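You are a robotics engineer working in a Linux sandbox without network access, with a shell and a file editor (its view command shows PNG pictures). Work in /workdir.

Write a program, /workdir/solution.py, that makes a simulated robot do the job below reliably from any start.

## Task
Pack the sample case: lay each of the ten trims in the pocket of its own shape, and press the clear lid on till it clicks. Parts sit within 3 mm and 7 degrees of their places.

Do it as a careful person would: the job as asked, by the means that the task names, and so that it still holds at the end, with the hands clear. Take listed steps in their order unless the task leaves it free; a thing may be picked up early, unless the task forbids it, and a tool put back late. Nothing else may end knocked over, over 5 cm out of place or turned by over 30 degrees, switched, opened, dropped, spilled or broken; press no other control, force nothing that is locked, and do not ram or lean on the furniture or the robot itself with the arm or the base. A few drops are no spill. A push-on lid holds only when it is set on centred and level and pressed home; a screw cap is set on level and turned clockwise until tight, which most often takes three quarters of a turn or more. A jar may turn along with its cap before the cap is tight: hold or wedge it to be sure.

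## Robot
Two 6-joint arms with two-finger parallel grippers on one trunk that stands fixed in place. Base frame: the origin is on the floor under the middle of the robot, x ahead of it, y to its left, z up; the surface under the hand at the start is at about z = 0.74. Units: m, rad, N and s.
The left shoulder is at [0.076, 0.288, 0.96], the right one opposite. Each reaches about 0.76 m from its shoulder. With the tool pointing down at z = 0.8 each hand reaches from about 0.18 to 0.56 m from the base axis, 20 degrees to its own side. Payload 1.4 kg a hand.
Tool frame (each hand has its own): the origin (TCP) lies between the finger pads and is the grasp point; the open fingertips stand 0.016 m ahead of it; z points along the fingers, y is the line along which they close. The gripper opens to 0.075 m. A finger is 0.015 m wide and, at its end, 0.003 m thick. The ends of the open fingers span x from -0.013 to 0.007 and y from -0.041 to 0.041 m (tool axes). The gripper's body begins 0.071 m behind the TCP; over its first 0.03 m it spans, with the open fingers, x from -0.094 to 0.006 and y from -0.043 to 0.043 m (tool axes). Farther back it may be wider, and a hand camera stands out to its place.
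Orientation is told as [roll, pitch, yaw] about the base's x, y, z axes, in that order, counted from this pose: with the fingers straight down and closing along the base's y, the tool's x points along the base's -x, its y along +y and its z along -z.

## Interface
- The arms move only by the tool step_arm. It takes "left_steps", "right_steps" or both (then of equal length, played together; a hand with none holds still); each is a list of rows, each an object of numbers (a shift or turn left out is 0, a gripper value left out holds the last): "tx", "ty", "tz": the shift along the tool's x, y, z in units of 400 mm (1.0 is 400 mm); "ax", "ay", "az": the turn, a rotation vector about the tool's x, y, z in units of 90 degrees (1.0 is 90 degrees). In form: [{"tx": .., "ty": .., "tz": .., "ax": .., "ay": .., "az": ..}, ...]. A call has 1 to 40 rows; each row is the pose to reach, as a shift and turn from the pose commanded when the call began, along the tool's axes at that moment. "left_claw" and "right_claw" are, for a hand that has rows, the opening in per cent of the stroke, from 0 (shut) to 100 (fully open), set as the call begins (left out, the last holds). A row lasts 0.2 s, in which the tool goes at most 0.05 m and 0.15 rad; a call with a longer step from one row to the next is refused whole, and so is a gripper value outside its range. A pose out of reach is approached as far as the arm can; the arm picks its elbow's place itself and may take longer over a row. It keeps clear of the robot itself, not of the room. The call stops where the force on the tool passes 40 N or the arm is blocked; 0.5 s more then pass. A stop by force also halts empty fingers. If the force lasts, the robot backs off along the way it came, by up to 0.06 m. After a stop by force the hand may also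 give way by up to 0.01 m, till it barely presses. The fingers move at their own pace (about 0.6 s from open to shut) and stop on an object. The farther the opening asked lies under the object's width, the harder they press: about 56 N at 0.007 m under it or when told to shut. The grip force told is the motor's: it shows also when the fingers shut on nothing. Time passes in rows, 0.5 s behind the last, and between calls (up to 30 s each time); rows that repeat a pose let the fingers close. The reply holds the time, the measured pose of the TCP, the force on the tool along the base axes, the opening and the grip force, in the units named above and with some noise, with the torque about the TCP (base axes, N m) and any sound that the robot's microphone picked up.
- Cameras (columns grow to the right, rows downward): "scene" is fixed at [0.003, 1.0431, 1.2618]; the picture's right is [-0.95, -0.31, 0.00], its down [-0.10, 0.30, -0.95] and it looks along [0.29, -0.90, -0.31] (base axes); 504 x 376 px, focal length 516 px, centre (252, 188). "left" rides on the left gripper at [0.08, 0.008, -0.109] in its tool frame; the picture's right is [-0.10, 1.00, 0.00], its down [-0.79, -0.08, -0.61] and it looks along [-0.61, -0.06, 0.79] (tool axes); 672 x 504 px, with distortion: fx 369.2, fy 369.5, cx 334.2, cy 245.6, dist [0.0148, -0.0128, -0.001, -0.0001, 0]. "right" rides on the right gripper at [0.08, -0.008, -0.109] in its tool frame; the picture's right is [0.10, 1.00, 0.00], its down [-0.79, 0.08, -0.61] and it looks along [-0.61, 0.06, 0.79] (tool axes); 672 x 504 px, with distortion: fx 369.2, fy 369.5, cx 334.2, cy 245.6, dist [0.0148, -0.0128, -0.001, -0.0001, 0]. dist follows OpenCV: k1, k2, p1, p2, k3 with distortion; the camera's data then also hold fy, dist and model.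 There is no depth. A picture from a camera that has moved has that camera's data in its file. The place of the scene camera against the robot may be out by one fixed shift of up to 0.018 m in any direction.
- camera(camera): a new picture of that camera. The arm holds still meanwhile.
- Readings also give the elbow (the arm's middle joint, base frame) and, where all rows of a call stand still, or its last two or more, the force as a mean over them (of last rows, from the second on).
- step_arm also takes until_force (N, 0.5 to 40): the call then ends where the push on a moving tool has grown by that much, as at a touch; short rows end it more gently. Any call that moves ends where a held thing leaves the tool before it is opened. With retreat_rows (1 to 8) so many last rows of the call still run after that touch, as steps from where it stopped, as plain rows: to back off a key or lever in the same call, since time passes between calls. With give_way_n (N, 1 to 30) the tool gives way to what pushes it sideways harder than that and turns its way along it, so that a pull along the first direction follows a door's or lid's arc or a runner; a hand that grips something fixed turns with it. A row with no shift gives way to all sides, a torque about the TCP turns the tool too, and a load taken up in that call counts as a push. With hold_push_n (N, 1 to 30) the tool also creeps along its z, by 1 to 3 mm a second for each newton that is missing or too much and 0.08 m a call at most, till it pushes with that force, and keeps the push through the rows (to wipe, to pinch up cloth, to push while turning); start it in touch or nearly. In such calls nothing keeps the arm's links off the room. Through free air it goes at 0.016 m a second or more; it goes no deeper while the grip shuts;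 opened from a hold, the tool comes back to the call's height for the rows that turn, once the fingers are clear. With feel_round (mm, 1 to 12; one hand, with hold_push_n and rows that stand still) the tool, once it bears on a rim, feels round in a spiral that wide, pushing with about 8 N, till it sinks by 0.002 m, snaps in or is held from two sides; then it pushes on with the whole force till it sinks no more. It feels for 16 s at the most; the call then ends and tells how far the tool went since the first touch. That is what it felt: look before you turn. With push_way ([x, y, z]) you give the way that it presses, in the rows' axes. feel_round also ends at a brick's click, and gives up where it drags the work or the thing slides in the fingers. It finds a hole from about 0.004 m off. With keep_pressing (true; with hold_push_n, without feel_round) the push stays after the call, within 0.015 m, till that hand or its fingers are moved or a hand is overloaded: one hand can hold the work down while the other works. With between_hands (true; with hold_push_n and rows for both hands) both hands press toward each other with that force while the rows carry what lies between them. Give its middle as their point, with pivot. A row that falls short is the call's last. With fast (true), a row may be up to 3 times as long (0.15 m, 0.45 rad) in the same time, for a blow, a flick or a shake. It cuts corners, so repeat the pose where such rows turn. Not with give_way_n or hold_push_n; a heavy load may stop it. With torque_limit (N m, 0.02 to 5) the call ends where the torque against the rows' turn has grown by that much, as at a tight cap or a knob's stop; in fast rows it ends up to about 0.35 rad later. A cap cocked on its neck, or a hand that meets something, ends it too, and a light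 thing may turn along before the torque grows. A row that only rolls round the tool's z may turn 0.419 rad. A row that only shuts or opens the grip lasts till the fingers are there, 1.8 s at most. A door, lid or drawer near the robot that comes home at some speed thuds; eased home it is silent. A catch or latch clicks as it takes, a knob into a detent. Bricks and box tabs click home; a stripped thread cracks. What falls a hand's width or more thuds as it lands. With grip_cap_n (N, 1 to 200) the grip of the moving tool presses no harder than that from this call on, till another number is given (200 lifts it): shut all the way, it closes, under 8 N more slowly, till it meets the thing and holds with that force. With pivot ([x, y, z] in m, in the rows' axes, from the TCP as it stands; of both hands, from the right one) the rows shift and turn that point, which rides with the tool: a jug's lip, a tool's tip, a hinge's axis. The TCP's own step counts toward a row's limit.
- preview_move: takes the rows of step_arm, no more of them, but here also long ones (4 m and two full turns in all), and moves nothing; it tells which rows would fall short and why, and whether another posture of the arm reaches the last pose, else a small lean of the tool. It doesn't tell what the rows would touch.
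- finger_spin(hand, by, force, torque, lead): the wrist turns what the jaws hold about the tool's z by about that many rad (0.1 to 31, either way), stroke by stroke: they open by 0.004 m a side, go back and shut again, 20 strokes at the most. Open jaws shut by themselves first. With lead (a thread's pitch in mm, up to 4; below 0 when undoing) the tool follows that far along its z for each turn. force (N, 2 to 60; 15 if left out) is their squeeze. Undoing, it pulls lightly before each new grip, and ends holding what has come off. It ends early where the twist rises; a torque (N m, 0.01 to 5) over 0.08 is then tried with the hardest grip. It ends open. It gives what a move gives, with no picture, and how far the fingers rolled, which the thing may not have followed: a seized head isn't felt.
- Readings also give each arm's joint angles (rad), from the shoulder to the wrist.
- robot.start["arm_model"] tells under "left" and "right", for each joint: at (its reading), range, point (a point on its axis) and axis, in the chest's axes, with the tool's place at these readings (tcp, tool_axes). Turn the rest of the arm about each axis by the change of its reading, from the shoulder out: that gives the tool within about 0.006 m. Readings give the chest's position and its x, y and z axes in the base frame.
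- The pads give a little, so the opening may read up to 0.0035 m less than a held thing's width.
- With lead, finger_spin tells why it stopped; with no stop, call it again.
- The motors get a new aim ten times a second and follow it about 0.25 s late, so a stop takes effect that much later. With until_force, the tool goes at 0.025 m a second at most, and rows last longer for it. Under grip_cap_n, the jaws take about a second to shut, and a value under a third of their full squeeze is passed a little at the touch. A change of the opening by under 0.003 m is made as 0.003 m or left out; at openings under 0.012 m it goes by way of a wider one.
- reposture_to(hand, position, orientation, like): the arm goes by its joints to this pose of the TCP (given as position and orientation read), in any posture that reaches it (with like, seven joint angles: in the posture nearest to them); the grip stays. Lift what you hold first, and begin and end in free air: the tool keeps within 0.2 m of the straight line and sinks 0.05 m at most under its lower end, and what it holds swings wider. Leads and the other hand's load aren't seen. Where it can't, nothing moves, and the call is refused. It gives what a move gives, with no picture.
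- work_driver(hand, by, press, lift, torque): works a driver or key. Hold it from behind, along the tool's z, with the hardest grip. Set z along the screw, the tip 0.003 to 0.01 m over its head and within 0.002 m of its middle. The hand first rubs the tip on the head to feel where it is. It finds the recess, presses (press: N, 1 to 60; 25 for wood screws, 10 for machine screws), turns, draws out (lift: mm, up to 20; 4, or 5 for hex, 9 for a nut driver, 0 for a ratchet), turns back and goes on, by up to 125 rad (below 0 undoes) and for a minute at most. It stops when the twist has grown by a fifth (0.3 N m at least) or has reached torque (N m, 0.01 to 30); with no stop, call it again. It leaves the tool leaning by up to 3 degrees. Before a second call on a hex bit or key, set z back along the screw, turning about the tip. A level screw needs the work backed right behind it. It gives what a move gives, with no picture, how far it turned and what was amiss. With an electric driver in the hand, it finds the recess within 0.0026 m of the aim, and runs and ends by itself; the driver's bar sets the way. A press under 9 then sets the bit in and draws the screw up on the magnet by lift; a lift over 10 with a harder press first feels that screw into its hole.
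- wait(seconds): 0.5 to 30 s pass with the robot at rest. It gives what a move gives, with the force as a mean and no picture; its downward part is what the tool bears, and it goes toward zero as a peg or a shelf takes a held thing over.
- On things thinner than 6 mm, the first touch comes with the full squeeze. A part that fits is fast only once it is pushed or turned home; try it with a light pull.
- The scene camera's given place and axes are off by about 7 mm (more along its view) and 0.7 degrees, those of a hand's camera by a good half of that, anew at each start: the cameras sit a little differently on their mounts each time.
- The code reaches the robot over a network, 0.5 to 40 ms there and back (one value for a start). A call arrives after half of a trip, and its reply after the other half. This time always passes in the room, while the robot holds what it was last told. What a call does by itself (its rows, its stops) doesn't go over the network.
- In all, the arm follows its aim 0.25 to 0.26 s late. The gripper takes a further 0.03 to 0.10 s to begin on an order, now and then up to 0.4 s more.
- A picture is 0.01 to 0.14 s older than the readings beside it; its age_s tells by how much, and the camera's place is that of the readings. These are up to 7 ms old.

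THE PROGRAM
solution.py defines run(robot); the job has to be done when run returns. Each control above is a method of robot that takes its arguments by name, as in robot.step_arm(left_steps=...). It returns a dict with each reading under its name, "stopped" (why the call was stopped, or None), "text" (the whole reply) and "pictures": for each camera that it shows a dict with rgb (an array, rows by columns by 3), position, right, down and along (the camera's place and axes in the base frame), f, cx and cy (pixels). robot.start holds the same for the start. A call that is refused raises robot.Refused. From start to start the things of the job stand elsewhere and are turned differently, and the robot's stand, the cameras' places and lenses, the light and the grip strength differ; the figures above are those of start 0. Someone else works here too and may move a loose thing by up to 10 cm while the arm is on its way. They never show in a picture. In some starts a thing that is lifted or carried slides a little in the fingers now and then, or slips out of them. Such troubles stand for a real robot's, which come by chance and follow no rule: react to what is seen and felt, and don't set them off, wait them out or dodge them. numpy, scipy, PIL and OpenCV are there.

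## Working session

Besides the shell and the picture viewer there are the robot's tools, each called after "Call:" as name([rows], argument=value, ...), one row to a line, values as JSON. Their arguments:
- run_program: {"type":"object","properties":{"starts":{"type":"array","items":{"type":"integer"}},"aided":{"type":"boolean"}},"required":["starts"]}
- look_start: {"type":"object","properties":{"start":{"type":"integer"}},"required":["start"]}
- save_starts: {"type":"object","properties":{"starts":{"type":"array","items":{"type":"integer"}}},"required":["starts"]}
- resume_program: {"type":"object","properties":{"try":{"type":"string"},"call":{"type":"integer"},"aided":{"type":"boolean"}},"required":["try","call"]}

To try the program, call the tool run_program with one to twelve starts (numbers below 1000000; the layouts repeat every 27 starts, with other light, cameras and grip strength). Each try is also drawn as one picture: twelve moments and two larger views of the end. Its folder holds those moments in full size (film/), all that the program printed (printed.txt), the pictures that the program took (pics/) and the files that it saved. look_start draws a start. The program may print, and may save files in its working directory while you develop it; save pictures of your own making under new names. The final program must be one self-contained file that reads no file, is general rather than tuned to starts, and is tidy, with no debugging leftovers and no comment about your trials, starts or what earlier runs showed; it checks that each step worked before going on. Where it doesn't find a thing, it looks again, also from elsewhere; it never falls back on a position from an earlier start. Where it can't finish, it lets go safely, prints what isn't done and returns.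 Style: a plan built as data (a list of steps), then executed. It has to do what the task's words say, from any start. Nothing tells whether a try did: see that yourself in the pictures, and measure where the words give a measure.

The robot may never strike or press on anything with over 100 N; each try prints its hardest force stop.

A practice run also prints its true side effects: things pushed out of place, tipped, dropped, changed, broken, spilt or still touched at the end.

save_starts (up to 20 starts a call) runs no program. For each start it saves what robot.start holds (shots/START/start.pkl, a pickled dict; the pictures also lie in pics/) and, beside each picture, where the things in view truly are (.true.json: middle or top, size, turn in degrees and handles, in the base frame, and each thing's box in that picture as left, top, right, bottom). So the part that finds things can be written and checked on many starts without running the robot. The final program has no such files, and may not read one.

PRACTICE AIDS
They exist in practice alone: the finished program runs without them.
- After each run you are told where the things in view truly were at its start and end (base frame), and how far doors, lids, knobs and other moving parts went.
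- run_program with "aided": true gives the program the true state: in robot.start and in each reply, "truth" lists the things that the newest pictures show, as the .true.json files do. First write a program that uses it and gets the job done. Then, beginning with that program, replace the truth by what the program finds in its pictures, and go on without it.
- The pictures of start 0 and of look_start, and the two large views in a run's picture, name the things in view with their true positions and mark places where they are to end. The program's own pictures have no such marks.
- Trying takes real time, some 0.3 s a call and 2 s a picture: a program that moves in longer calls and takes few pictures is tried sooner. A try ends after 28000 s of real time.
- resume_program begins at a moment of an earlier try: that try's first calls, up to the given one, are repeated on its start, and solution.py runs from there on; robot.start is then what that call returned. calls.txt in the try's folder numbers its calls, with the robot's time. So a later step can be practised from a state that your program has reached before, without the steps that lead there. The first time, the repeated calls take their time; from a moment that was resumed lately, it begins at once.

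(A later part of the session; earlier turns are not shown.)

```bash
cd /workdir && cp -r src src_039 && cat src/job.py
```

```text
# -------------------------------------------------------------------- the job

# Where the left hand looks from to survey the table: x, y, yaw and lean; the right hand mirrors it.
SURVEY = [(0.24, 0.40, 0.0, 0.0), (0.36, 0.38, 0.0, 0.05), (0.47, 0.36, 0.0, 0.2), (0.46, 0.28, 0.1, 0.45),
          (0.50, 0.10, 0.0, 0.45), (0.44, 0.10, 0.0, 0.15), (0.32, 0.10, 0.0, 0.0), (0.22, 0.08, 0.0, 0.0)]
# How far a thing is expected to be from where it was thought: along and about its x, y and z.
LYING, ASKEW = (0.004, 0.004, 0.001, 0.01, 0.01, 0.15), (0.004, 0.004, 0.003, 0.12, 0.12, 0.15)
HELD, CASE_NEAR = (0.002, 0.001, 0.001, 0.02, 0.03, 0.03), (0.004, 0.004, 0.0015, 0.006, 0.006, 0.02)


class Changed(Setback):
    """A thing is not where it was, through no fault of the move."""


class Hidden(Setback):
    """A picture cannot show a thing."""


class Stuck(Setback):
    """There is no way on for now."""


def viewpoint(target, yaw, lean, distance):
    """The tool pose from which the hand's camera sees a point well clear of the fingers."""
    R = tool_pose(0, 0, 0, yaw, lean)
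    return shift(*(target - apply(R, np.array([0.08, 0, -0.109]) + distance * np.array([-0.39, 0, 0.92])))) @ R


def nearest_turn(part, found, place):
    """Of the poses that leave a part looking the same, the one most like a given one."""
    if len(part.shape.turns) > 2:
        return found @ pose(rz(yaw_of(inv(found) @ place)))
    return min((found @ pose(rz(math.radians(turn))) for turn in part.shape.turns), key=lambda T: apart(T, place, 1.0))


def off_seat(part, found):
    """Shift and turn of a part, given in the case's frame, from its seat."""
    return untwist(inv(nearest_turn(part, part.seats[0], found)) @ found)


def is_seated(part, found):
    off = off_seat(part, found)
    return np.hypot(*off[:2]) < 0.0028 and off[2] < 0.002 and np.hypot(*off[3:5]) < 0.07 and abs(off[5]) < 0.11


def parallax(views, point):
    """The widest angle, about, between the lines of sight of some pictures to a point."""
    sights = [(view.camera[:3, 3] - point) / np.linalg.norm(view.camera[:3, 3] - point) for view in views]
    return max((np.linalg.norm(a - b) for a, b in itertools.combinations(sights, 2)), default=0.0)


def in_frame(view, frame):
    """A copy of a view with its camera's pose given in another frame."""
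    view = copy.copy(view)
    view.camera = inv(frame) @ view.camera
    return view


class Job:
    def __init__(self, robot):
        self.arms = {side: Arm(robot, side) for side in SIDE}
        self.bench = Bench()
        self.busy = set(self.arms.values())
        self.last_seen = {}
        self.failed = {part: [] for part in TRIMS + [LID]}
        self.troubled = set()       # the parts with which a move has gone wrong
        self.put_off = collections.Counter()        # how often the fingers could not get at a trim
        self.alarms = set()
        self.case_lost = False
        self.moves = 0

    # ---- moving about

    def heights(self):
        terrain = Terrain(self.bench) if self.bench.corners else None

        def heights(P):
            plinth = (PLINTH[1] - TABLE + 0.005) * (P[:, 0] < PLINTH[0] + 0.025)
            return np.maximum(terrain.heights(P)[:, 3] if terrain else 0.11, plinth)

        return heights

    def park(self, arms):
        for arm in self.busy & set(arms):
            travel(arm, PARK * (SIDE[arm.side], 1, 1, 1, 1, 1), self.heights(), rest=0)
            self.busy.discard(arm)
            arm.synced = False

    def go(self, arm, q, load=NO_LOAD, opening=None):
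        self.park(self.busy - {arm})
        self.busy.add(arm)
        if not arm.synced and arm.tool[2, 3] > TABLE + 0.07:
            arm.sync()
        travel(arm, q, self.heights(), load, opening)
        if not arm.synced:
            arm.sync()

    def back_off(self):
        """Lets go of whatever is still held and lifts the hands clear."""
        for arm in self.busy:
            if arm.holding:
                arm.play([arm.aimed_joints], arm.width + 0.009)
            rise = TABLE + 0.09 - arm.tool[2, 3]
            if rise > 0:
                lift(arm, rise)

    def viewpoints(self, arm, target, count, distances):
        """Postures, as unlike each other as can be, from which an arm's camera sees a point."""
        heights, options = self.heights(), []
        for turn, lean, distance in itertools.product(np.linspace(-1.7, 1.7, 7), (-0.15, 0.15, 0.45), distances):
            tool = viewpoint(target, bearing(arm, target) + turn, lean, distance)
            q, P = can_reach(arm, tool, FULL_OPEN, 0.15), apply(tool, hand_surface(FULL_OPEN))
            if q is not None and np.all(P[:, 2] > TABLE + heights(P) + 0.015):
                options.append(q)
        chosen = [arm.joints]
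        for _ in range(min(count, len(options))):
            chosen.append(max(options, key=lambda q: min(np.linalg.norm((q - c) * (2, 2, 2, 1, 1.5, 0.7)) for c in chosen)))
        return sorted(chosen[1:], key=lambda q: q[5])

    def views_from(self, arm, postures):
        """Pictures from those of the postures that the arm gets to."""
        for q in postures:
            try:
                self.go(arm, q, opening=FULL_OPEN)
            except Setback:
                dbg('NO VIEW', sys.exc_info()[1])
                self.back_off()
                continue
            yield arm.look()

    def views_of(self, target, count, distances=(0.25, 0.32)):
        """Pictures of a point, from the nearer arm first."""
        for arm in sorted(self.arms.values(), key=lambda arm: -SIDE[arm.side] * target[1]):
            yield from self.views_from(arm, self.viewpoints(arm, target, count, distances))

    def sweep(self, arm):
        """Pictures of an arm's side of the table."""
        sign = SIDE[arm.side]
        return self.views_from(arm, [inverse(arm.side, tool_pose(x, y * sign, 0.92, yaw * sign, lean))
                                     for x, y, yaw, lean in SURVEY])

    # ---- looking

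    def survey(self):
        """Looks over the table with each hand, and learns the arms' errors from the pictures of the case."""
        calibration, views, showing = Calibration(self.arms), {}, {}

        def shows_case(view, centre, half):
            fit = search_case(view, centre, half, {})
            if fit.share > 0.75 and fit.count > 450:
                calibration.add_case(view, fit.place)
                return True
            return False

        for arm in self.arms.values():
            views[arm] = list(self.sweep(arm))
            if not views[arm]:
                raise Setback("an arm does not move")
            arm.eye = fit_fingers(views[arm], arm.mount, arm.width)[0]
            showing[arm] = [view for view in views[arm] if shows_case(arm.place_view(view), (0.38, 0.04), (0.22, 0.3))]
        if not calibration.places:
            raise Setback("the case was not seen")
        for arm in reversed(self.arms.values()):
            for view in self.views_from(arm, self.viewpoints(arm, calibration.case[:3, 3], 5, (0.25, 0.32))):
                views[arm].append(view)
                if shows_case(view, calibration.case[:2, 3], (0.12, 0.12)):
                    showing[arm].append(view)
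        if min(map(len, showing.values())) < 3:
            raise Setback("the case was not seen often enough")
        for arm in self.arms.values():
            arm.white = insert_tint([arm.place_view(view) for view in showing[arm][-4:]], calibration.case)
        dbg('calibrated', len(calibration.sightings), round(calibration.solve()), len(calibration.places), [np.round(a.errors * 1e3) for a in self.arms.values()])
        self.bench.case = calibration.case
        views = [arm.place_view(view) for arm in views for view in views[arm]]
        self.find(TRIMS + [LID], views)
        self.bench.carve(views)
        self.bench.corners = self.bench.blocks()
        keep('bench', relief=self.bench.relief, upright=self.bench.upright, case=self.bench.case, loose={p.name: T for p, T in self.bench.loose.items()}, arms={s: (a.errors, a.eye, a.white) for s, a in self.arms.items()})

    def leeway(self, part, place):
        """How freely a part at a place may be fitted: on the case it need not lie flat."""
        return ASKEW if self.bench.on_case(apply(place, part.rim)) and place[2, 3] > TABLE + 0.003 else LYING

    def tops(self, view, part):
        """Where the part's top would be for each patch of its colour, on the table, the case or the lid."""
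        bench, eye, tops = self.bench, view.camera[:3, 3], []
        for spot in colour_spots(view, part, 4):
            on_case, on_lid = (toward(eye, spot[None], TABLE + level + part.height)[0] for level in (0.019, LID.TOP))
            if bench.on_case(on_case, 0.06 if part is LID else 0.005):
                tops.append((on_case, ASKEW))
            if part is not LID and LID in bench.loose and np.all(
                    np.abs(apply(inv(bench.loose[LID]), on_lid)[:2]) < LID.HALF):
                tops.append((on_lid, LYING))
            if not bench.on_case(spot):
                tops.append((spot, LYING))
        return tops

    def find(self, parts, views):
        """Searches pictures for parts. The surest sightings are taken first, and no two may share a place."""
        leads = [(np.linalg.norm(top - view.camera[:3, 3]), view, part, top, sigma)
                 for view, part in itertools.product(views, parts) for top, sigma in self.tops(view, part)]
        sightings, sure = [], set()
        for distance, view, part, top, sigma in sorted(leads, key=lambda lead: lead[0]):
            if part not in sure:
                fit = search_part(view, part, top, sigma)
                score = fit.score * min(1.0, fit.cover / (0.5 if part is LID else 0.85))
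                if score > 0.76:
                    sightings.append((score - 0.3 * distance - 0.06 * (sigma is ASKEW), part, fit.place))
                if score > 0.9 and sigma is LYING:
                    sure.add(part)
        found = set()
        for score, part, place in sorted(sightings, key=lambda sighting: -sighting[0]):
            others = [other for thing, other in self.bench.places().items() if LID not in (thing, part) and thing is not part]
            if part not in found and all(np.linalg.norm((place - other)[:3, 3] * (1, 1, 1.5)) > 0.012 for other in others):
                found.add(part)
                self.bench.loose[part] = place
                dbg('found', part.name, score, place[:3, 3], round(math.degrees(yaw_of(place))), tilt_of(place))
        return found

    def lose(self, part, place):
        self.bench.loose.pop(part, None)
        self.bench.packed.pop(part, None)
        self.last_seen[part] = place[:3, 3]

    def locate(self, part):
        """Looks for a part where it was last, then in the case, then all over the table."""
        spots = [self.last_seen.pop(part)] if part in self.last_seen else []
        near = [itertools.islice(self.views_of(spot, 3), 3) for spot in spots + [self.bench.case[:3, 3]]]
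        for view in itertools.chain(*near, *map(self.sweep, self.arms.values())):
            if self.find([part], [view]):
                self.make_sure(part)
                if part in self.bench.places():
                    return
        self.last_seen.pop(part, None)
        raise Stuck(f"the {part.name} was not found")

    def make_sure(self, part):
        """One picture does not tell how a trim lies on the case, so it is looked at from more sides."""
        if part is not LID and part in self.bench.loose and self.leeway(part, self.bench.loose[part]) is ASKEW:
            self.examine([part])

    def locate_case(self):
        for view in itertools.chain(self.views_of(self.bench.case[:3, 3], 3), *map(self.sweep, self.arms.values())):
            with contextlib.suppress(Changed):
                return self.refit_case(view)
        raise Stuck("the case was not found")

    def refit_case(self, view, held=()):
        """The case's pose as this picture shows it; it is searched for if it is not where it was."""
        bench = self.bench
        view = masked(view, [*held, *((part, place) for part, place in bench.loose.items() if part is not LID)])
        fit = fit_case(view, bench.case, bench.packed, CASE_NEAR)
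        dbg('  case', round(fit.share, 2), fit.count, np.round(untwist(inv(bench.case) @ fit.place) * 1e3, 1))
        if fit.share < 0.55 or fit.count < 90:
            fit = search_case(view, bench.case[:2, 3], (0.13, 0.13), bench.packed)
            dbg('  case searched', round(fit.share, 2), fit.count, np.round(untwist(inv(bench.case) @ fit.place) * 1e3, 1))
            if fit.share < 0.7 or fit.count < 150:
                self.case_lost = True
                raise Changed("the case is not where it was")
        bench.case, self.case_lost = levelled(fit.place, TABLE + INSERT_TOP), False
        return fit.place

    def refit(self, view, part, place):
        """A loose part's pose as this picture shows it."""
        if part is not LID and in_view(view, part, place) < 0.3:
            raise Hidden(f"the {part.name} is hidden")
        sigma = self.leeway(part, place)
        close = (*sigma[:5], min(sigma[5], sigma[0] / part.radius))
        fit = fit_turned([view], part, place, close, span=0.006, feet=sigma is LYING)
        if fit.share < 0.8:
            other = search_part(view, part, apply(place, (0, 0, part.height)), sigma)
            fit = other if other.share > fit.share + 0.05 and other.count > fit.count else fit
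        dbg('  refit', part.name, round(fit.share, 2), round(fit.score, 2), round(fit.cover, 2), np.round(untwist(inv(place) @ fit.place) * 1e3, 1))
        keep('refit', part=part.name, seen=inv(view.camera) @ fit.place, share=fit.share, side=view.posture.side, camera=view.camera, width=view.width)
        if fit.share < 0.6 or fit.cover < 0.25:
            if self.behind_lid(view, part, place) or fit.share > 0.4 and apart(fit.place, place, part.radius) < 0.003:
                raise Hidden(f"the {part.name} is partly hidden")
            self.lose(part, place)
            self.find([part], [view])
            raise Changed(f"the {part.name} is not where it was")
        self.bench.loose[part] = nearest_turn(part, fit.place, place)
        return self.bench.loose[part]

    def behind_lid(self, view, part, place):
        """Whether the lid, which mirrors when seen at a slant, is in the way to a trim on the table."""
        lid = self.bench.loose.get(LID)
        return (part is not LID and lid is not None and place[2, 3] < TABLE + 0.003
                and in_view(masked(view, [(LID, lid)], 0), part, place) < 0.8 * in_view(view, part, place))

    def watch(self, view, part):
        """Notices if something that lies near a part has been moved."""
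        for other, place in list(self.bench.loose.items()):
            near = apart(place, self.bench.loose[part], 0.0) < 0.13 + other.radius
            if near and other is not part and (part, other) not in self.alarms:
< truncated lines 296-337 >
....case, np.mean([guess[:3, 3] for guess in guesses.values()], 0))
        for view in self.views_of(middle, 4, (0.19, 0.24)):
            with contextlib.suppress(Changed):
                view = in_frame(view, self.refit_case(view))
                for part in parts:
                    if in_view(view, part, guesses[part]) > 0.95:
                        showing[part].append(view)
            if all(parallax(showing[part], guesses[part][:3, 3]) > 0.45 for part in parts):
                break
        for part in parts:
            if showing[part]:
                self.judge(part, showing[part], guesses[part])
            elif self.case_lost:
                raise Changed("the case is not where it was")

    # ---- handling

    def approach(self, part, hold, opening):
        """Brings the hand just over a part, looking on the way; gives the landing and the part's place."""
        arm, place = hold.arm, self.bench.loose[part]
        landing = Landing(arm, place @ hold.tool, part.CLEAR, self.heights())
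        hover = shift(z=0.01 + part.height - apply(hold.tool, hand_surface(opening)[:2 * len(FINGER_SURFACE)])[:, 2].min())

        def look():
            view = arm.look()
            seen = self.refit(view, part, place)
            if apart(seen, place, part.radius) > 0.012:
                raise Changed(f"the {part.name} has moved")
            self.watch(view, part)
            return seen

        tool = place @ hold.tool
        above = can_reach(arm, backed(tool), opening)
        self.go(arm, raised(arm, landing.joints(tool), 0.075) if above is None else above, opening=opening)
        place = look()
        for slack in (0.005, 0.005, 0.006, 0.007, 0.008):
            if np.linalg.norm(landing.go(hover @ place @ hold.tool)) < slack:
                with contextlib.suppress(Hidden):
                    place = look()
                return landing, place
        raise Setback(f"the hand does not get over the {part.name}")

    def drag(self, part, move):
        arm, way = move.hold.arm, move.way
        landing, place = self.approach(part, move.hold, 0.04)
        arm.play([arm.aimed_joints], 0.0)
        landing.go(place @ move.hold.tool)
        self.lose(part, shift(*way) @ place)
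        landing.pull(place @ move.hold.tool, way, 3.5)
        arm.play([arm.aimed_joints] * 2, FULL_OPEN)
        if not self.find([part], [arm.look()]):
            self.locate(part)
        dbg('  dragged', (self.bench.loose[part] - place)[:3, 3] if part in self.bench.loose else None, way)
        if (self.bench.places()[part] - place)[:3, 3] @ way < 0.3 * way @ way:
            raise Setback(f"the {part.name} did not follow the fingertips")

    def take(self, part, hold, spare):
        """Grips a part, up to `spare` lower than planned, and lifts it a little; gives its pose in the tool's frame."""
        arm, grip = hold.arm, hold.grip
        landing, place = self.approach(part, hold, grip.opening)
        for slack in (1.0, 1.2, 1.5, 1.8, 2.0, 2.0, 2.0):
            miss = landing.go(place @ hold.tool)
            if -0.0011 * slack - spare < miss[2] < 0.0011 * slack and np.hypot(*miss[:2]) < 0.0024 * slack:
                break
        else:
            raise Setback(f"the hand does not get down to the {part.name}")
        held = inv(arm.tool) @ place
        held[1, 3] -= apply(held, grip.middle)[1]
        held = held @ hold.tool @ inv(hold.settled)
        self.lose(part, place)
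        arm.play([arm.aimed_joints], 0.0)
        dbg('  gripped', arm.width, grip.width, arm.reply[arm.side + '_grasp_force'])
        if not -(0.0065 if grip.firm else 0.012) < arm.width - grip.width < 0.005:
            arm.play([arm.aimed_joints], grip.opening)
            raise Setback(f"the {part.name} was not gripped")
        lift(arm, 0.03)
        return held

    def over(self, part, arm, held, target, extra=0.0):
        """Carries a part to above a place; gives the landing, which keeps so much higher than usual till the last."""
        tool = target @ inv(held)
        landing = Landing(arm, tool, part.CLEAR + extra, self.heights())
        self.go(arm, raised(arm, landing.joints(tool), 0.04 + landing.clear), apply(held, part.rim))
        return landing

    def let_go(self, arm):
        """Opens the fingers and lifts them off; gives a picture from there."""
        arm.play([arm.aimed_joints], arm.width + 0.009)
        lift(arm, 0.045)
        return arm.look()

    def lower(self, part, hold, held, place, extra=0.0):
        """Brings the held part down onto the table; gives the landing, the tool's pose, and the part's in the hand."""
        arm = hold.arm
        landing = self.over(part, arm, held, place, extra)
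        with contextlib.suppress(Setback):
            held = self.refit_held(arm.look(), arm, part, held)[0]
        tool = place @ inv(held)
        if pose_cost(arm, shift(z=0.002) @ tool, arm.width, Terrain(self.bench)) == math.inf or arm.solve(tool) is None:
            tool = place @ hold.settled
            tool = shift(z=max(0.0, place[2, 3] - apply(tool @ held, part.rim)[:, 2].min())) @ tool
        landing.go(shift(z=0.012 + extra) @ tool)
        landing.go(shift(z=-0.001) @ tool, learn=False)
        return landing, tool, held

    def set_down(self, part, hold, held, place):
        _, tool, held = self.lower(part, hold, held, place)
        self.lose(part, place)
        self.refit(self.let_go(hold.arm), part, levelled(tool @ held, place[2, 3]))

    def lay_aside(self, part, hold, held, origin):
        """Lays the held part down where it suits, or else back where it came from."""
        move = self.planner(part).put_back(hold, hold.arm.tool @ held)
        self.set_down(part, hold, held, move.place if move else origin)

    def rake(self, move, held, origin):
        """Sets the held lid over a trim, pulls both nearer, and lays the lid aside."""
        loose, trim = self.bench.loose, move.catch
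        landing, tool, held = self.lower(LID, move.hold, held, move.place, trim.height)
        loose[trim] = shift(*move.way * (1 - 0.01 / np.linalg.norm(move.way))) @ loose[trim]
        try:
            landing.pull(tool, move.way, 2.0)
            self.lay_aside(LID, move.hold, held, origin)
        finally:
            self.lose(trim, loose[trim])

    def seat(self, part, arm, gripped, seat):
        """Lowers the held part into its seat, till a picture shows that it is in; gives the landing."""
        def sight(low=False):
            nonlocal gripped, target
            view, case = arm.look(), self.bench.case
            held, slid = self.refit_held(view, arm, part, gripped)
            gripped, place = held if slid else gripped, view.camera @ inv(arm.eye) @ held
            if not (low and part is LID):
                target = self.refit_case(view, [(part, place)]) @ seat
            if apart(self.bench.case, case, 0.1) > 0.015:
                raise Changed("the case has moved")
            tool = target @ inv(held)
            if pose_cost(arm, shift(z=0.005) @ tool, arm.width, Terrain(self.bench)) == math.inf:
                raise Setback(f"the {part.name} cannot be seated as it is held")
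            return tool, inv(target) @ place, apply(inv(held), hand_surface(arm.width))[:, 2].min()

        target = self.bench.case @ seat
        landing = self.over(part, arm, gripped, target)
        tool, off, tips = sight()
        nudge = np.zeros(3)
        for attempt in range(6):
            landing.go(shift(z=part.CLEAR) @ tool)
            tool, off, tips = sight()
            depth = 0.001 if part is LID else max(POCKET_DEPTH - tips, 0.0) - 0.0005
            landing.go(shift(*nudge + depth * UP) @ tool, learn=False)
            tool, off, tips = sight(low=True)
            slack = CASE.pockets.depth(apply(seat @ off, part.rim)).min() / 1000
            dbg('  over seat', np.round(untwist(off) * 1e3, 1), 'tips', round(tips * 1e3, 1), 'slack', float(slack * 1e3))
            keep('over', part=part.name, off=off, tips=tips, slack=slack)
            if part is LID:
                if off[2, 3] < 0.005 and np.hypot(*off[:2, 3]) < 0.003:
                    return landing
            elif off[2, 3] < 0.003 and slack > -0.001 or slack > 0.0003 and (off[2, 3] < depth + 0.003 or attempt > 1):
                return landing
            aside = (self.bench.case @ seat)[:3, :2] @ off[:2, 3]
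            nudge = np.clip(nudge - 0.6 * aside, -0.0025, 0.0025)
        raise Setback(f"the {part.name} does not go into its seat")

    def deliver(self, part, move, held):
        arm, bench = move.hold.arm, self.bench
        arm.clicked = False
        landing = self.seat(part, arm, held, move.seat)
        if part is LID:
            landing.press(34)
        bench.packed[part] = move.seat
        view = self.let_go(arm)
        if part is LID:
            if not arm.clicked:
                self.lose(LID, bench.case)
                raise Setback("the lid did not click")
            return
        self.judge(part, [in_frame(view, self.refit_case(view))], move.seat)

    def carry_out(self, move):
        """Makes one move. Where it fails, what is still held is laid on the table."""
        hold, part = move.hold, move.hold.part
        origin = self.bench.loose[part]
        dbg('MOVE', part.name, hold.arm.side, round(math.degrees(hold.lean)), 'drag' if hold.grip is None else (round(math.degrees(hold.grip.turn)), 'firm' if hold.grip.firm else 'loose', 'rake' if move.catch else 'relay' if move.seat is None else 'direct'), move.cost)
        held = None
        self.moves += 1
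        try:
            if hold.grip is None:
                self.drag(part, move)
                return
            held = self.take(part, hold, 0.002 if move.seat is None else 0.0)
            if move.catch:
                self.rake(move, held, origin)
            elif move.seat is None:
                self.set_down(part, hold, held, move.place)
            else:
                self.deliver(part, move, held)
        except Setback as setback:
            dbg('SETBACK', setback)
            if not isinstance(setback, Changed) or part in self.troubled:
                self.failed[part].append(hold)
            self.troubled.add(part)
            if held is not None and hold.arm.holding:
                self.lay_aside(part, hold, held, origin)
            elif part not in self.bench.places():
                self.last_seen[part] = hold.arm.tool[:3, 3] * (1, 1, 0) + TABLE * UP
            raise

    # ---- the steps

    def planner(self, part, bench=None):
        return Planner(bench or self.bench, self.arms.values(), part, self.failed[part])

    def lid_move(self, trim):
        """A move of the lid that helps with a trim: out of the way if that is enough, else to rake the trim in."""
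        bench = self.bench.narrowed()
        if is_safe(self.planner(trim, bench.without(LID)).next_move(bench.loose[trim])):
            return self.planner(LID).make_room(bench.loose[LID])
        if reach_to(bench.loose[trim]) > 0.6:
            return RakePlanner(bench, self.arms.values(), trim, self.failed[LID]).next_move(bench.loose[LID])
        return None

    def choose(self, part):
        """The next move toward packing a part. A trim that the fingers cannot get at is first put off, since others
        may be in the way; then the lid helps; and failing that, it is dragged even if it may topple."""
        bench, place = self.bench, self.bench.loose[part]
        move = self.planner(part).next_move(place) or self.planner(part, bench.narrowed()).next_move(place)
        if is_safe(move) or part is LID:
            return move
        self.put_off[part] += 1
        if self.put_off[part] == 1:
            return None
        return self.put_off[part] < 8 and LID in bench.loose and self.lid_move(part) or move

    def pack(self, part):
        """Brings a part into its seat, by as many moves as that takes."""
        bench = self.bench
        for _ in range(12):
            if self.case_lost:
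                self.locate_case()
            for other in [other for other in self.last_seen if other not in bench.places() and other is not part]:
                with contextlib.suppress(Stuck):
                    self.locate(other)
            self.make_sure(part)
            if part not in bench.places():
                self.locate(part)
            if part in bench.packed:
                return
            move = self.choose(part)
            if not move:
                self.lose(part, bench.loose[part])
                raise Stuck(f"the {part.name} cannot be reached yet")
            self.carry_out(move)
        if part not in bench.packed:
            raise Stuck(f"the {part.name} took too many moves")

    def inspect(self):
        """Looks at all the packed trims once more, unless the lid may lie over them."""
        bench = self.bench
        if bench.packed and not (LID in self.last_seen and LID not in bench.loose
                                 or LID in bench.loose and self.leeway(LID, bench.loose[LID]) is ASKEW):
            self.examine(list(bench.packed))

    def close(self):
        if any(trim not in self.bench.packed for trim in TRIMS):
            raise Stuck("not every trim is in its pocket")
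        self.pack(LID)


# ------------------------------------------------------------------- the plan


@dataclass
class Step:
    title: str
    action: object      # does the step, or raises a Setback
    tries: int = 4


def make_plan(job):
    """The steps that are still to do, as far as they can be told from what is known."""
    bench = job.bench
    if not bench.corners:
        return [Step("survey the table", job.survey, 2)]
    left = [trim for trim in TRIMS if trim not in bench.packed]
    left.sort(key=lambda trim: reach_to(bench.loose[trim]) if trim in bench.loose else 0.0)
    return [*(Step(f"lay the {trim.name} in its pocket", functools.partial(job.pack, trim)) for trim in left),
            Step("check the pockets", job.inspect),
            Step("press the lid on", job.close, 1)]


def execute(job, plan):
    for step in plan:
        for _ in range(step.tries):
            try:
                step.action()
                break
            except Setback as setback:
                print(f"{step.title}: {setback}")
                dbg('FAILED', step.title, setback)
                with contextlib.suppress(Setback):
                    job.back_off()
                if isinstance(setback, Stuck):
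                    break


def run(robot):
    job = Job(robot)
    moves = []
    while LID not in job.bench.packed and len(moves) < 10 and moves.count(job.moves) < 3:
        moves.append(job.moves)
        execute(job, make_plan(job))
    with contextlib.suppress(Setback):
        job.park(job.arms.values())
    undone = [part.name for part in TRIMS + [LID] if part not in job.bench.packed]
    print("not done: " + ", ".join(undone) if undone else "the case is packed and closed")
```

```bash
cd /workdir && cat src/plan.py src/motion.py
```

```text
# ------------------------------------------------------------------- planning

RELAY_COST, DRAG_COST = 2.5, 5.5
LEANS = np.radians([0, 10, 20, 28, 35, 41, 46, 51, 56, 60, 63, 65, -12, -18, -24, -30, -36])
LANE = grid((-0.07, 0, 0), (0.11, 0.06), 0.01).reshape(-1, 3)     # the room that a hand needs round a far trim
PAD = np.array([(x, 0, z) for z in np.arange(15.5, -25, -0.5)
                for x in np.arange(6, np.interp(-z, -FINGER[:, 0], FINGER[:, 1]), -0.5)]) / 1000


@dataclass(eq=False)
class Hold:
    """One way of holding a part."""
    part: Part
    arm: Arm
    grip: Grip
    lean: float
    tool: np.ndarray        # in the part's frame
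    cost: float
    risky: bool = False     # whether it may topple the part

    @property
    def settled(self):
        """The tool in the part's frame once the fingers have shut."""
        return shift(*self.grip.middle) @ pose(rz(-self.grip.skew)) @ shift(*-self.grip.middle) @ self.tool


@dataclass
class Move:
    """Take a part with a hold and set it down at a place, or in a seat in the case's frame. A hold with
    no grip drags the part along a way instead; the lid, pulled along a way from its place, rakes in a catch."""
    hold: Hold
    cost: float
    place: np.ndarray = None
    seat: np.ndarray = None
    way: np.ndarray = None
    catch: Trim = None


def is_safe(move):
    return move is not None and not move.hold.risky


def holds_of(part, arms):
    holds = []
    for lean in LEANS:
        R = tool_pose(0, 0, 0, 0, lean)
        pad = apply(R, PAD)
        low = pad[:, 2].min()
        for grip in part.grips:
            touch = np.array([pad[pad[:, 2] < low + part.height - grip.middle[2], 0].mean(), 0, low])
            for quarter in (-0.5, 0.5):
                tool = flat(*grip.middle, grip.turn + quarter * math.pi) @ shift(*-touch) @ R
                holds += [Hold(part, arm, grip, lean, tool, 2 * lean ** 2 + grip.cost) for arm in arms]
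    return holds


def bearing(arm, point):
    return math.atan2(point[1] - BASE_Y * SIDE[arm.side], point[0] - BASE_X)


def reach_to(place):
    return math.hypot(place[0, 3] - BASE_X, abs(place[1, 3]) - BASE_Y)


def heading_to(place):
    return math.atan2(place[1, 3] - math.copysign(BASE_Y, place[1, 3]), place[0, 3] - BASE_X)


def plinth_gap(P):
    return np.linalg.norm(np.maximum(P[:, ::2] - PLINTH, 0), axis=1).min()


def clear_of_robot(side, P):
    """Whether the hand's points keep off the robot's plinth and out of the other arm's parking place."""
    return plinth_gap(P) > 0.013 and (P[:, 1] * SIDE[side]).min() > -0.3


def backed(tool, share=1.0):
    """The pose, higher and farther back, from which the hand first looks at its goal; or a share of the way there."""
    back = UP - tool[:3, 2]
    return shift(*0.075 * share * back / np.linalg.norm(back)) @ tool


def pose_cost(arm, tool, opening, terrain):
    """What it costs to land the hand at a pose; infinite where it is out of reach or would hit something."""
    links = arm.links(tool)
    if links is None:
        return math.inf
    hand = hand_surface(opening)
    P = apply(tool, hand)
    P[:, 2] -= 0.045 * np.maximum(-hand[:, 2], 0)
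    known, unknown, near, _ = terrain.depths(P)
    if known > 0.0005 or unknown > 0.012 or not clear_of_robot(arm.side, P):
        return math.inf
    way_in = np.vstack([P + 0.02 * UP] + [apply(backed(tool, share), HAND_SURFACE) for share in (0.5, 1.0)])
    crowding = (300 * max(unknown, 0) + 30 * np.clip(near, 0, 0.02) + 200 * max(0.027 - plinth_gap(P), 0)
                + np.clip(terrain.depths(way_in), 0, 0.03) @ (0, 100, 100, 40))
    room = np.minimum(links - JOINT_LOW, JOINT_HIGH - links)
    strain = 4 * max(0.9 - links[2] - FORE_ANGLE, 0) ** 2 + 8 * np.sum(np.maximum(0.25 - room, 0) ** 2) + 0.3 * links[4] ** 2
    return crowding + strain


def can_reach(arm, tool, opening, margin=JOINT_MARGIN):
    """The joint readings for a pose, if the hand keeps clear of the robot both as it is and as it is read."""
    q = arm.solve(tool, margin)
    if q is not None and all(clear_of_robot(arm.side, apply(T, hand_surface(opening))) for T in (tool, forward(arm.side, q))):
        return q
    return None


def can_land(arm, tool, opening):
    return all(can_reach(arm, shift(z=rise) @ tool, opening) is not None for rise in (0, 0.03, 0.055))


class Planner:
    """Finds the next move for one part."""

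    def __init__(self, bench, arms, part, failed=()):
        self.bench, self.arms, self.part, self.failed = bench, arms, part, failed
        self.terrain = Terrain(bench, [part])
        self.holds = [self.marked(hold) for hold in holds_of(part, arms)]
        self.finals = self.final_moves()

    def marked(self, hold):
        """A hold that is like one that has failed costs more."""
        hold.cost += sum(other.arm is hold.arm and apart(other.tool, hold.tool, 1.0) < 0.2 for other in self.failed)
        return hold

    def final_moves(self):
        moves = []
        for hold, seat in itertools.product(self.holds, self.part.seats):
            if abs(hold.lean) < 0.65 and hold.grip.firm:
                tool = shift(z=0.002) @ self.bench.case @ seat @ hold.tool
                cost = pose_cost(hold.arm, tool, hold.grip.release, self.terrain)
                if cost < math.inf and can_land(hold.arm, tool, hold.grip.opening):
                    moves.append(Move(hold, 2 * (cost + hold.cost), seat=seat))
        return sorted(moves, key=lambda move: move.cost)

    def takes(self, place):
        """The holds that can take the part from a place, with their costs, the cheapest first."""
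        costs = [(hold.cost + pose_cost(hold.arm, place @ hold.tool, hold.grip.opening, self.terrain), hold)
                 for hold in self.holds]
        return [(cost, hold) for cost, hold in sorted(costs, key=lambda pair: pair[0])
                if cost < math.inf and can_land(hold.arm, place @ hold.tool, hold.grip.opening)]

    def direct(self, place, limit=math.inf):
        """The cheapest move from a place straight to the seat, if one costs less than the limit."""
        best, tried = None, set()
        for move in self.finals:
            if move.cost >= limit:
                break
            hold = move.hold
            if hold not in tried:
                tried.add(hold)
                cost = move.cost + pose_cost(hold.arm, place @ hold.tool, hold.grip.opening, self.terrain)
                if cost < limit and can_land(hold.arm, place @ hold.tool, hold.grip.opening):
                    best, limit = replace(move, cost=cost), cost
        return best

    def free_places(self, count):
        """Places spread over the bare table where the part would lie clear of everything."""
        bench, body = self.bench, self.part.body
        terrain, layer = Terrain(bench.without(self.part)), 2 if self.part is LID else 3
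        draws = np.random.default_rng(0).uniform((0.2, -0.35, -math.pi), (0.72, 0.35, math.pi), (20 * count, 3))
        places = (flat(x, y, TABLE, yaw) for x, y, yaw in draws if bench.on_table((x, y)))
        return itertools.islice((place for place in places if terrain.is_free(apply(place, body), layer)), count)

    def onward(self, stop, limit):
        move = self.direct(stop, limit - RELAY_COST)
        return move.cost + RELAY_COST if move else math.inf

    def hindrance(self, stop):
        """What it costs that the lid, at a place, lies in the hands' way to the trims that are left."""
        trims = [place for part, place in self.bench.loose.items() if part is not LID]
        if self.part is not LID or not trims:
            return 0.0
        lanes = np.vstack([apply(flat(*place[:3, 3], heading_to(place)), LANE) for place in trims])
        return 100 * np.all(np.abs(apply(inv(stop), lanes)[:, :2]) < LID.HALF, 1).mean()

    def relay(self, place, takes, onward, limit=math.inf):
        """The cheapest move to a free place; onward(place, limit) tells the cost of what follows from there."""
        takes, best = takes[:16], None
        for stop in self.free_places(500) if takes else ():
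            way = 2 * np.linalg.norm((stop - place)[:2, 3]) + self.hindrance(stop)
            for cost, hold in takes:
                if cost + way >= limit:
                    break
                tool = stop @ hold.settled
                cost += way + pose_cost(hold.arm, tool, hold.grip.opening, self.terrain)
                if cost < limit and can_land(hold.arm, tool, hold.grip.opening):
                    cost += onward(stop, limit - cost)
                    if cost < limit:
                        best, limit = Move(hold, cost, place=stop), cost
                    break
        return best

    def presses(self, place, arm, way):
        """Ways of setting the shut fingertips behind a trim, or else on its far half, to pull it in a direction."""
        part, own = self.part, way @ place[:3, :3]
        line = part.centre + UP * part.height - np.outer(np.arange(0, 0.03, 0.0005), own)
        edge = line[np.flatnonzero(part.stencil.depth(line) > -1.5)[-1]]
        on_top = line[0] - own * 0.4 * np.max((part.centre - part.rim) @ own)
        for angles in itertools.product((0, -25, 25, -50, 50), (20, 32, 40, 46, 51, 56), (-60, 60, -85, 85, -105, 105)):
            turn, lean, roll = np.radians(angles)
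            R = tool_pose(0, 0, 0, bearing(arm, place[:3, 3]) + turn, lean) @ pose(rz(roll))
            tip = apply(R, (0, 0, TIP_AHEAD))
            tip[2] = apply(R, TIPS)[:, 2].min()
            for spot in (edge - 0.005 * own, on_top):
                tool, risky = inv(place) @ shift(*apply(place, spot) - tip) @ R, spot is on_top and not part.squat
                cost = lean ** 2 + 3 * turn ** 2 + (spot is on_top) + 2 * risky
                yield self.marked(Hold(part, arm, None, lean, tool, cost, risky))

    def drag(self, place, limit):
        """The first stroke of the cheapest way to pull a trim to where it can be taken. A stroke is so short
        that the fingertips cannot slip off the near edge and flip the trim."""
        part, terrain, best = self.part, Terrain(self.bench.without(self.part)), None
        for arm, turn in itertools.product(self.arms, np.radians([0, -25, 25, -50, 50, -75, 75])):
            way = -rz(bearing(arm, place[:3, 3]) + turn)[:, 0]
            stroke = 1.1 * np.max((part.rim - part.centre) @ (way @ place[:3, :3]))
            holds = [(hold.cost + pose_cost(arm, place @ hold.tool, 0.0, terrain), hold) for hold in self.presses(place, arm, way)]
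            holds = [(cost, hold) for cost, hold in sorted(holds, key=lambda pair: pair[0])
                     if cost < limit and can_land(arm, place @ hold.tool, 0.0)][:10]
            for step in range(1, 13):
                stop = shift(*way * 0.01 * step) @ place
                if step <= 3:
                    holds = [(max(cost, hold.cost + pose_cost(arm, stop @ hold.tool, 0.0, terrain)), hold)
                             for cost, hold in holds if arm.solve(stop @ hold.tool) is not None]
                if not holds or terrain.depths(apply(stop, part.body))[2 if step > 1 else 0] > 0.002:
                    break
                cost, hold = min(holds, key=lambda pair: pair[0])
                cost += 0.1 * step + 0.5 * turn ** 2
                if step % 2 == 0 and cost < limit:
                    cost += min([take for take, _ in self.takes(stop)] + [math.inf])
                    if cost < limit:
                        best, limit = Move(hold, cost, way=way * stroke), cost
        return best

    def next_move(self, place):
        """Straight to the seat if that goes well; else by way of a place from which it does."""
        if not self.finals:
            return None
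        move = self.direct(place)
        if not move or move.cost > RELAY_COST:
            move = self.relay(place, self.takes(place), self.onward, move.cost if move else math.inf) or move
        effort = move.hold.cost + pose_cost(move.hold.arm, place @ move.hold.tool, move.hold.grip.opening,
                                            self.terrain) if move else math.inf
        if effort > DRAG_COST and place[2, 3] < TABLE + 0.005 and self.part is not LID:
            move = self.drag(place, effort - 0.5) or move
        return move

    def put_back(self, hold, place):
        """A move that lays the part, which is in the hand over a place, somewhere on the table."""
        return self.relay(place, [(0.0, hold)], lambda stop, limit: min(self.onward(stop, limit), 10.0))

    def make_room(self, place):
        """A move that takes the lid out of the hands' way."""
        return self.relay(place, self.takes(place), self.onward, self.onward(place, math.inf) + self.hindrance(place) - 1)


class RakePlanner(Planner):
    """Finds the lid's next move toward raking in a trim that lies beyond the fingers' reach."""
    GAP, STROKE = 0.014, 0.14       # between the trim and the lid's outline; and the longest pull

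    def __init__(self, bench, arms, trim, failed=()):
        self.trim = trim
        super().__init__(bench, arms, LID, failed)

    def final_moves(self):
        spot, terrain = self.bench.loose[self.trim][:3, 3], Terrain(self.bench.without(self.trim, LID))
        inner, moves = LID.HALF - self.trim.radius - self.GAP, []
        holds = [hold for hold in self.holds if hold.lean > 0.5 and abs(hold.tool[1, 2]) < 0.01]
        for hold, turn, side in itertools.product(holds, np.radians([0, -15, 15, -30, 30]), (0, -1, 1)):
            ahead = flat(*spot[:2], TABLE, bearing(hold.arm, spot) + turn)
            entry = ahead @ flat(-inner[0], side * inner[1], 0, math.pi * (hold.tool[0, 2] < 0))
            cost = hold.cost + pose_cost(hold.arm, entry @ hold.tool, hold.grip.release, terrain)
            if cost < math.inf and can_land(hold.arm, entry @ hold.tool, hold.grip.release):
                stroke = self.free_stroke(hold, entry, -ahead[:3, 0], terrain)
                if stroke > 0.04:
                    cost += 40 * (self.STROKE - stroke * math.cos(turn))
                    moves.append(Move(hold, cost, place=entry, way=-ahead[:3, 0] * stroke, catch=self.trim))
        return sorted(moves, key=lambda move: move.cost)

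    def free_stroke(self, hold, entry, way, terrain):
        """How far the lid can be pulled in a direction before it or the hand comes near something."""
        for stroke in np.linspace(0, self.STROKE, 15):
            stop = shift(*way * stroke) @ entry
            cost = pose_cost(hold.arm, stop @ hold.tool, hold.grip.release, terrain)
            if cost > 6 or not terrain.is_free(apply(stop, LID.body), 0):
                return stroke - 0.02
        return self.STROKE

# --------------------------------------------------------------------- motion

PARK = np.array([0.8, -0.1, 0.0, -0.3, 0.0, 0.0])
NO_LOAD = np.zeros((0, 3))


def within_range(q):
    return np.clip(q, JOINT_LOW + 0.005, JOINT_HIGH - 0.005)


def raised(arm, q, rise):
    """A posture with the hand higher: straight up where that is in reach, else turned about the shoulder."""
    straight = arm.solve(shift(z=rise) @ arm.tool_at(q)) if rise else q
    if straight is not None:
        return straight
    points = chain(arm.side, q)[1]
    turn = math.atan2(rise, np.hypot(*(points[3] - points[1])[:2]))
    return np.clip(q + turn * np.array([0, -1, 0, 1, 0, 0]), JOINT_LOW + JOINT_MARGIN, JOINT_HIGH - JOINT_MARGIN)


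def lift(arm, rise):
    """Lifts the hand straight up, each joint's command leading by what friction will take."""
    q = arm.joints
    step = raised(arm, q, rise) - q
    lead = np.where(step > 0, arm.lags[1], arm.lags[0]) * np.minimum(np.abs(step) / 0.02, 1)
    arm.play([within_range(raised(arm, q, rise * part) + lead) for part in (0.25, 0.5, 1, 1)])


def droop(side, q, P):
    """How far friction may leave points on the hand below where they are sent."""
    _, points, axes = chain(side, q)
    return np.abs(np.cross(axes, P[:, None] - points)[..., 2]) @ BAND


def travel(arm, goal, heights, load=NO_LOAD, opening=None, rest=2):
    """Goes to a posture by the joints, high enough over the heights, with a load's points in the tool's frame."""
    body = np.r_[hand_surface(max(arm.width, opening or 0)), load]
    start = arm.joints
    ends = np.array([arm.tool_at(q) for q in (start, goal)])
    steps = 2 + int(np.linalg.norm(np.diff([apply(T, body) for T in ends], axis=0), axis=2).max() / 0.025)
    line = np.linspace(start, goal, steps)
    rises = []
    for q in line:
        P = apply(arm.tool_at(q), body)
        gap = np.maximum(0.03, 0.012 + 1.2 * droop(arm.side, q, P)) + (0.012 if len(load) else 0.0)
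        rises.append(max(0.0, float(np.max(heights(P) + TABLE + gap - P[:, 2]))))
    path = [raised(arm, q, max(rises[max(i - 1, 0):i + 2])) for i, q in enumerate(line)]
    if max(rises[:2]) > 0.012:
        lift(arm, max(rises[:2]))
    arm.play(path + [goal] * (1 + rest), opening)


def pressing(side, q, force):
    """How far the commands must lie beyond a posture for the fingertips to exert a force."""
    tips = forward(side, q)[:3, 2] * TIP_AHEAD
    return jacobian(side, q).T @ np.r_[force, np.cross(tips, force)] / STIFFNESS


class Landing:
    """Brings the tool straight down to a pose. Friction leaves every joint behind its command, so each
    one is first set sliding the same way every time, and the lag that is left is learned and made up for.
    That run-up is not straight, so it comes from the freer side and ends high enough to clear what is round the goal."""
    RUN_UP, ROW = 0.028, 0.0028

    def __init__(self, arm, goal, clear, heights):
        def crowding(way):
            P = apply(arm.tool_at(self.joints(goal, clear) - np.eye(6)[0] * way * self.RUN_UP), hand_surface(FULL_OPEN))
            return np.maximum(heights(P) + TABLE - P[:, 2], 0).sum()

        self.arm, self.clear = arm, clear
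        self.way = np.where(self.joints(goal) >= self.joints(goal, 0.02), 1.0, -1.0)
        self.way[0] = min(self.way[0], -self.way[0], key=crowding)
        self.index = ((self.way > 0).astype(int), np.arange(6))
        self.lag, self.samples = arm.lags[self.index], 0.2

    def joints(self, tool, rise=0.0):
        q = self.arm.solve(shift(z=rise) @ tool, 0.03)
        if q is None:
            raise Setback("a pose is out of reach")
        return q

    def go(self, goal, learn=True):
        descent = [self.joints(goal, rise) + PLAY * self.way for rise in np.linspace(self.clear, 0, 1 + round(self.clear / self.ROW))]
        middle, end = descent[0], descent[-1]
        top = middle - self.way * np.maximum(np.abs(middle - raised(self.arm, middle, 0.016)), self.RUN_UP)
        back = self.lag * (np.abs(end - middle) > 0.01)
        rows = [middle - back] * 2 + [top - self.lag] * 2
        rows += [q + self.lag for q in (*np.linspace(top, middle, 6), *descent[1:], end, end, end)]
        self.arm.play([within_range(q) for q in rows])
        if learn:
            self.samples += 1
            lag = self.way * np.clip(self.way * self.arm.posture.lag, -0.3 * BAND, 1.7 * BAND)
            self.lag = self.lag + (lag - self.lag) / min(self.samples, 3)
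            self.arm.lags[self.index] += 0.3 * (self.lag - self.arm.lags[self.index])
        miss = self.arm.tool[:3, 3] - goal[:3, 3]
        keep('landing', side=self.arm.side, goal=goal, end=end, top=top, way=self.way, lag=self.arm.posture.lag, q=self.arm.joints, miss=miss, learn=learn)
        dbg('  landed', np.round(miss * 1e3, 1), 'dq', np.round((self.arm.joints - end) * 1e3), 'lag', np.round(self.arm.posture.lag * 1e3))
        return miss

    def pull(self, start, way, force):
        """Presses down with the fingertips and draws them along a level way."""
        side, length = self.arm.side, np.linalg.norm(way)
        path = np.array([self.joints(shift(*way * s) @ start) for s in np.linspace(0, 1, 2 + int(length / 0.006))])
        lag = BAND * np.clip((path[-1] - path[0]) / 0.05, -1, 1)
        rows = [path[0] + pressing(side, path[0], -UP * force * s) for s in (0.4, 0.7, 1, 1, 1)]
        rows += [q + lag + pressing(side, q, force * (0.4 * way / length - UP)) for q in (*path, path[-1])]
        rows += [path[-1] + lag + pressing(side, path[-1], -UP * force * s) for s in (0.7, 0.35, 0)]
        self.arm.play(rows)
        lift(self.arm, 0.08)

    def press(self, most):
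        """Pushes straight down, harder by steps, till a click is heard or the force is too much; then eases off."""
        arm, start, depth = self.arm, self.arm.tool, 0.0
        while depth < 0.15 and not arm.clicked and arm.reply[arm.side + "_contact_force"][2] < most:
            depth += 0.012 if arm.reply[arm.side + "_contact_force"][2] < most - 12 else 0.006
            arm.play([self.joints(start, -depth) + self.lag] * 2)
            dbg('  press', depth, arm.reply[arm.side + "_contact_force"], arm.clicked)
        arm.play([self.joints(start, -depth * s) for s in (0.8, 0.6, 0.4, 0.2, 0, 0)])
```

```bash
cd /workdir && sed -n 292,342p src/job.py; grep -n -B12 -A12 "stopped in row 10" runs/039_start150/dbg.txt | cut -c1-220 | head -70
```

```text
        """Notices if something that lies near a part has been moved."""
        for other, place in list(self.bench.loose.items()):
            near = apart(place, self.bench.loose[part], 0.0) < 0.13 + other.radius
            if near and other is not part and (part, other) not in self.alarms:
                fit = fit_part([view], other, place, self.leeway(other, place), span=0.006)
                if fit.share < 0.6 and fit.cover > (0.2 if other is LID else 0.9):
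                    self.alarms.add((part, other))
                    self.lose(other, place)
                    raise Changed(f"the {other.name} is not where it was")

    def refit_held(self, view, arm, part, held):
        """The held part's pose in the tool's frame as this picture shows it, and whether it has slid."""
        tool = view.camera @ inv(arm.eye)
        place = tool @ held
        fit = fit_part([view], part, place, HELD, turn=yaw_of(inv(held)))
        dbg('  held', round(fit.share, 2), round(fit.score, 2), round(fit.cover, 2), np.round(untwist(inv(place) @ fit.place) * 1e3, 1))
        slid = fit.share < 0.7 or apart(nearest_turn(part, fit.place, place), place, part.radius / 2) > 0.0025
        if slid:
            fits = [fit_part([view], part, fit.place, ASKEW, span=0.006),
                    search_part(view, part, apply(place, (0, 0, part.height)), ASKEW)]
            other = max(fits, key=lambda other: other.share + 0.05 * (other is fits[0]))
            slid = other.share > fit.share + 0.05
            fit = other if slid else fit
            dbg('  held again', slid, round(other.share, 2), round(other.cover, 2), np.round(untwist(inv(place) @ other.place) * 1e3, 1))
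        keep('held', part=part.name, seen=inv(view.camera) @ fit.place, share=fit.share, side=view.posture.side, camera=view.camera, width=view.width, prior=held)
        if fit.share < 0.5:
            raise Setback(f"the {part.name} is not as it should be in the hand")
        return nearest_turn(part, inv(tool) @ fit.place, held), slid

    def judge(self, part, views, guess):
        """Notes how a trim lies, from pictures and a guess that are given in the case's frame."""
        fit = fit_turned(views, part, guess, ASKEW, feet=False)
        dbg('  seated', part.name, len(views), round(fit.share, 2), round(fit.cover, 2), np.round(off_seat(part, fit.place) * 1e3, 1), is_seated(part, fit.place))
        keep('seated', part=part.name, seen=inv(views[0].camera) @ fit.place, share=fit.share, side=views[0].posture.side, camera=self.bench.case @ views[0].camera, width=views[0].width, case=self.bench.case, off=off_seat(part, fit.place), views=len(views))
        self.lose(part, self.bench.case @ guess)
        if fit.share > 0.6 and is_seated(part, fit.place):
            self.bench.packed[part] = levelled(fit.place, -POCKET_DEPTH)
        elif fit.share > 0.6:
            self.bench.loose[part] = self.bench.case @ fit.place

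    def examine(self, parts):
        """Looks at trims on the case till each has been seen from well apart, and notes how they lie."""
        bench = self.bench
        guesses = {part: inv(bench.case) @ bench.places()[part] for part in parts}
        showing = {part: [] for part in parts}
        middle = apply(bench.case, np.mean([guess[:3, 3] for guess in guesses.values()], 0))
        for view in self.views_of(middle, 4, (0.19, 0.24)):
            with contextlib.suppress(Changed):
                view = in_frame(view, self.refit_case(view))
                for part in parts:
                    if in_view(view, part, guesses[part]) > 0.95:
264-807s c570 p115   refit bell cord end 1 1 1 [0.8 0.5 -0.1 0.5 -0.9 -5.7]
265-811s c572 p115   landed [-1.3 2.3 -5.2] dq [1 12 -6 5 10 -1] lag [7 21 -14 -23 5 14]
266-815s c574 p115   landed [-1 -1 0.4] dq [0 -6 6 3 -8 -1] lag [7 29 -21 -25 15 15]
267-815s c575 p116   refit bell cord end 0.93 0.93 0.92 [0.5 0.2 -0.2 0.8 -1.9 5.6]
268-821s c579 p116   landed [-1.2 -1.8 0] dq [-3 -4 11 -10 -1 0] lag [10 30 -29 -13 12 14]
269-827s c586 p117 found bell cord end 0.943 [0.6322 0.3843 0.7397] -72 0.0005
270-827s c586 p117   dragged [-0.011 0.0014 0.0004] [-0.0128 -0.0018 0]
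271-827s c586 p117 MOVE bell cord end left 32 drag 2.1897
272-837s c591 p118   refit bell cord end 1 1 1 [0.9 1.2 0 0.6 0.5 -7.5]
273-842s c593 p118   landed [1.2 0.4 1.3] dq [1 -3 3 -7 -3 0] lag [7 32 10 -13 15 14]
274-842s c594 p119   refit bell cord end 1 1 1 [0.3 -0.9 -0.2 0.1 1.2 0.3]
275-847s c598 p119   landed [0.4 -0.9 -1.1] dq [-2 2 1 -5 -1 1] lag [9 30 9 -10 15 13]
276:850s c600 p119 SETBACK stopped in row 10 (left hand): the force on the tool passed its limit at 40 N (the readings are from after the stop); the commanded pose is now the measured one
277:850s c600 p119 FAILED lay the bell cord end in its pocket stopped in row 10 (left hand): the force on the tool passed its limit at 40 N (the readings are from after the stop); the commanded pose is now the measured o
278-852s c603 p119   sync True [0 -1 0 -5 0 0]
279-860s c608 p120 found bell cord end 0.9098 [0.5799 0.4035 0.7399] -82 0.0009
280-860s c608 p120 MOVE bell cord end left 46 0 firm relay 5.2992
281-864s c611 p121   refit bell cord end 0.94 0.94 1 [0.1 1.1 0.1 1.5 0.9 9]
282-868s c613 p121   landed [-0.8 -0.4 -1.8] dq [2 4 -3 6 -5 2] lag [-9 26 15 -23 -7 -16]
283-868s c614 p122   refit bell cord end 0.94 0.07 1 [0.4 0.4 -0.3 3.3 1.1 2]
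284-873s c616 p122   landed [-0.3 -0.1 -0.4] dq [-1 0 6 -9 5 0] lag [-8 26 9 -13 -13 -16]
285-874s c618 p122   gripped 0.0177 0.0197 50.9
286-882s c625 p123   held 0.81 0 0.69 [-0.1 -0.3 0.3 -4.8 2 6.4]
287-886s c627 p123   landed [-0.7 0.1 -3.1] dq [0 9 1 -6 0 -1] lag [8 19 11 -12 -10 -14]
288-890s c629 p123   landed [1.1 -0.8 2.6] dq [-2 -6 -3 6 -1 -1] lag [10 27 14 -19 -9 -13]
289-893s c634 p124   refit bell cord end 0.94 0.92 1 [1.3 0.3 -0.2 2.4 0.5 -11.3]
```

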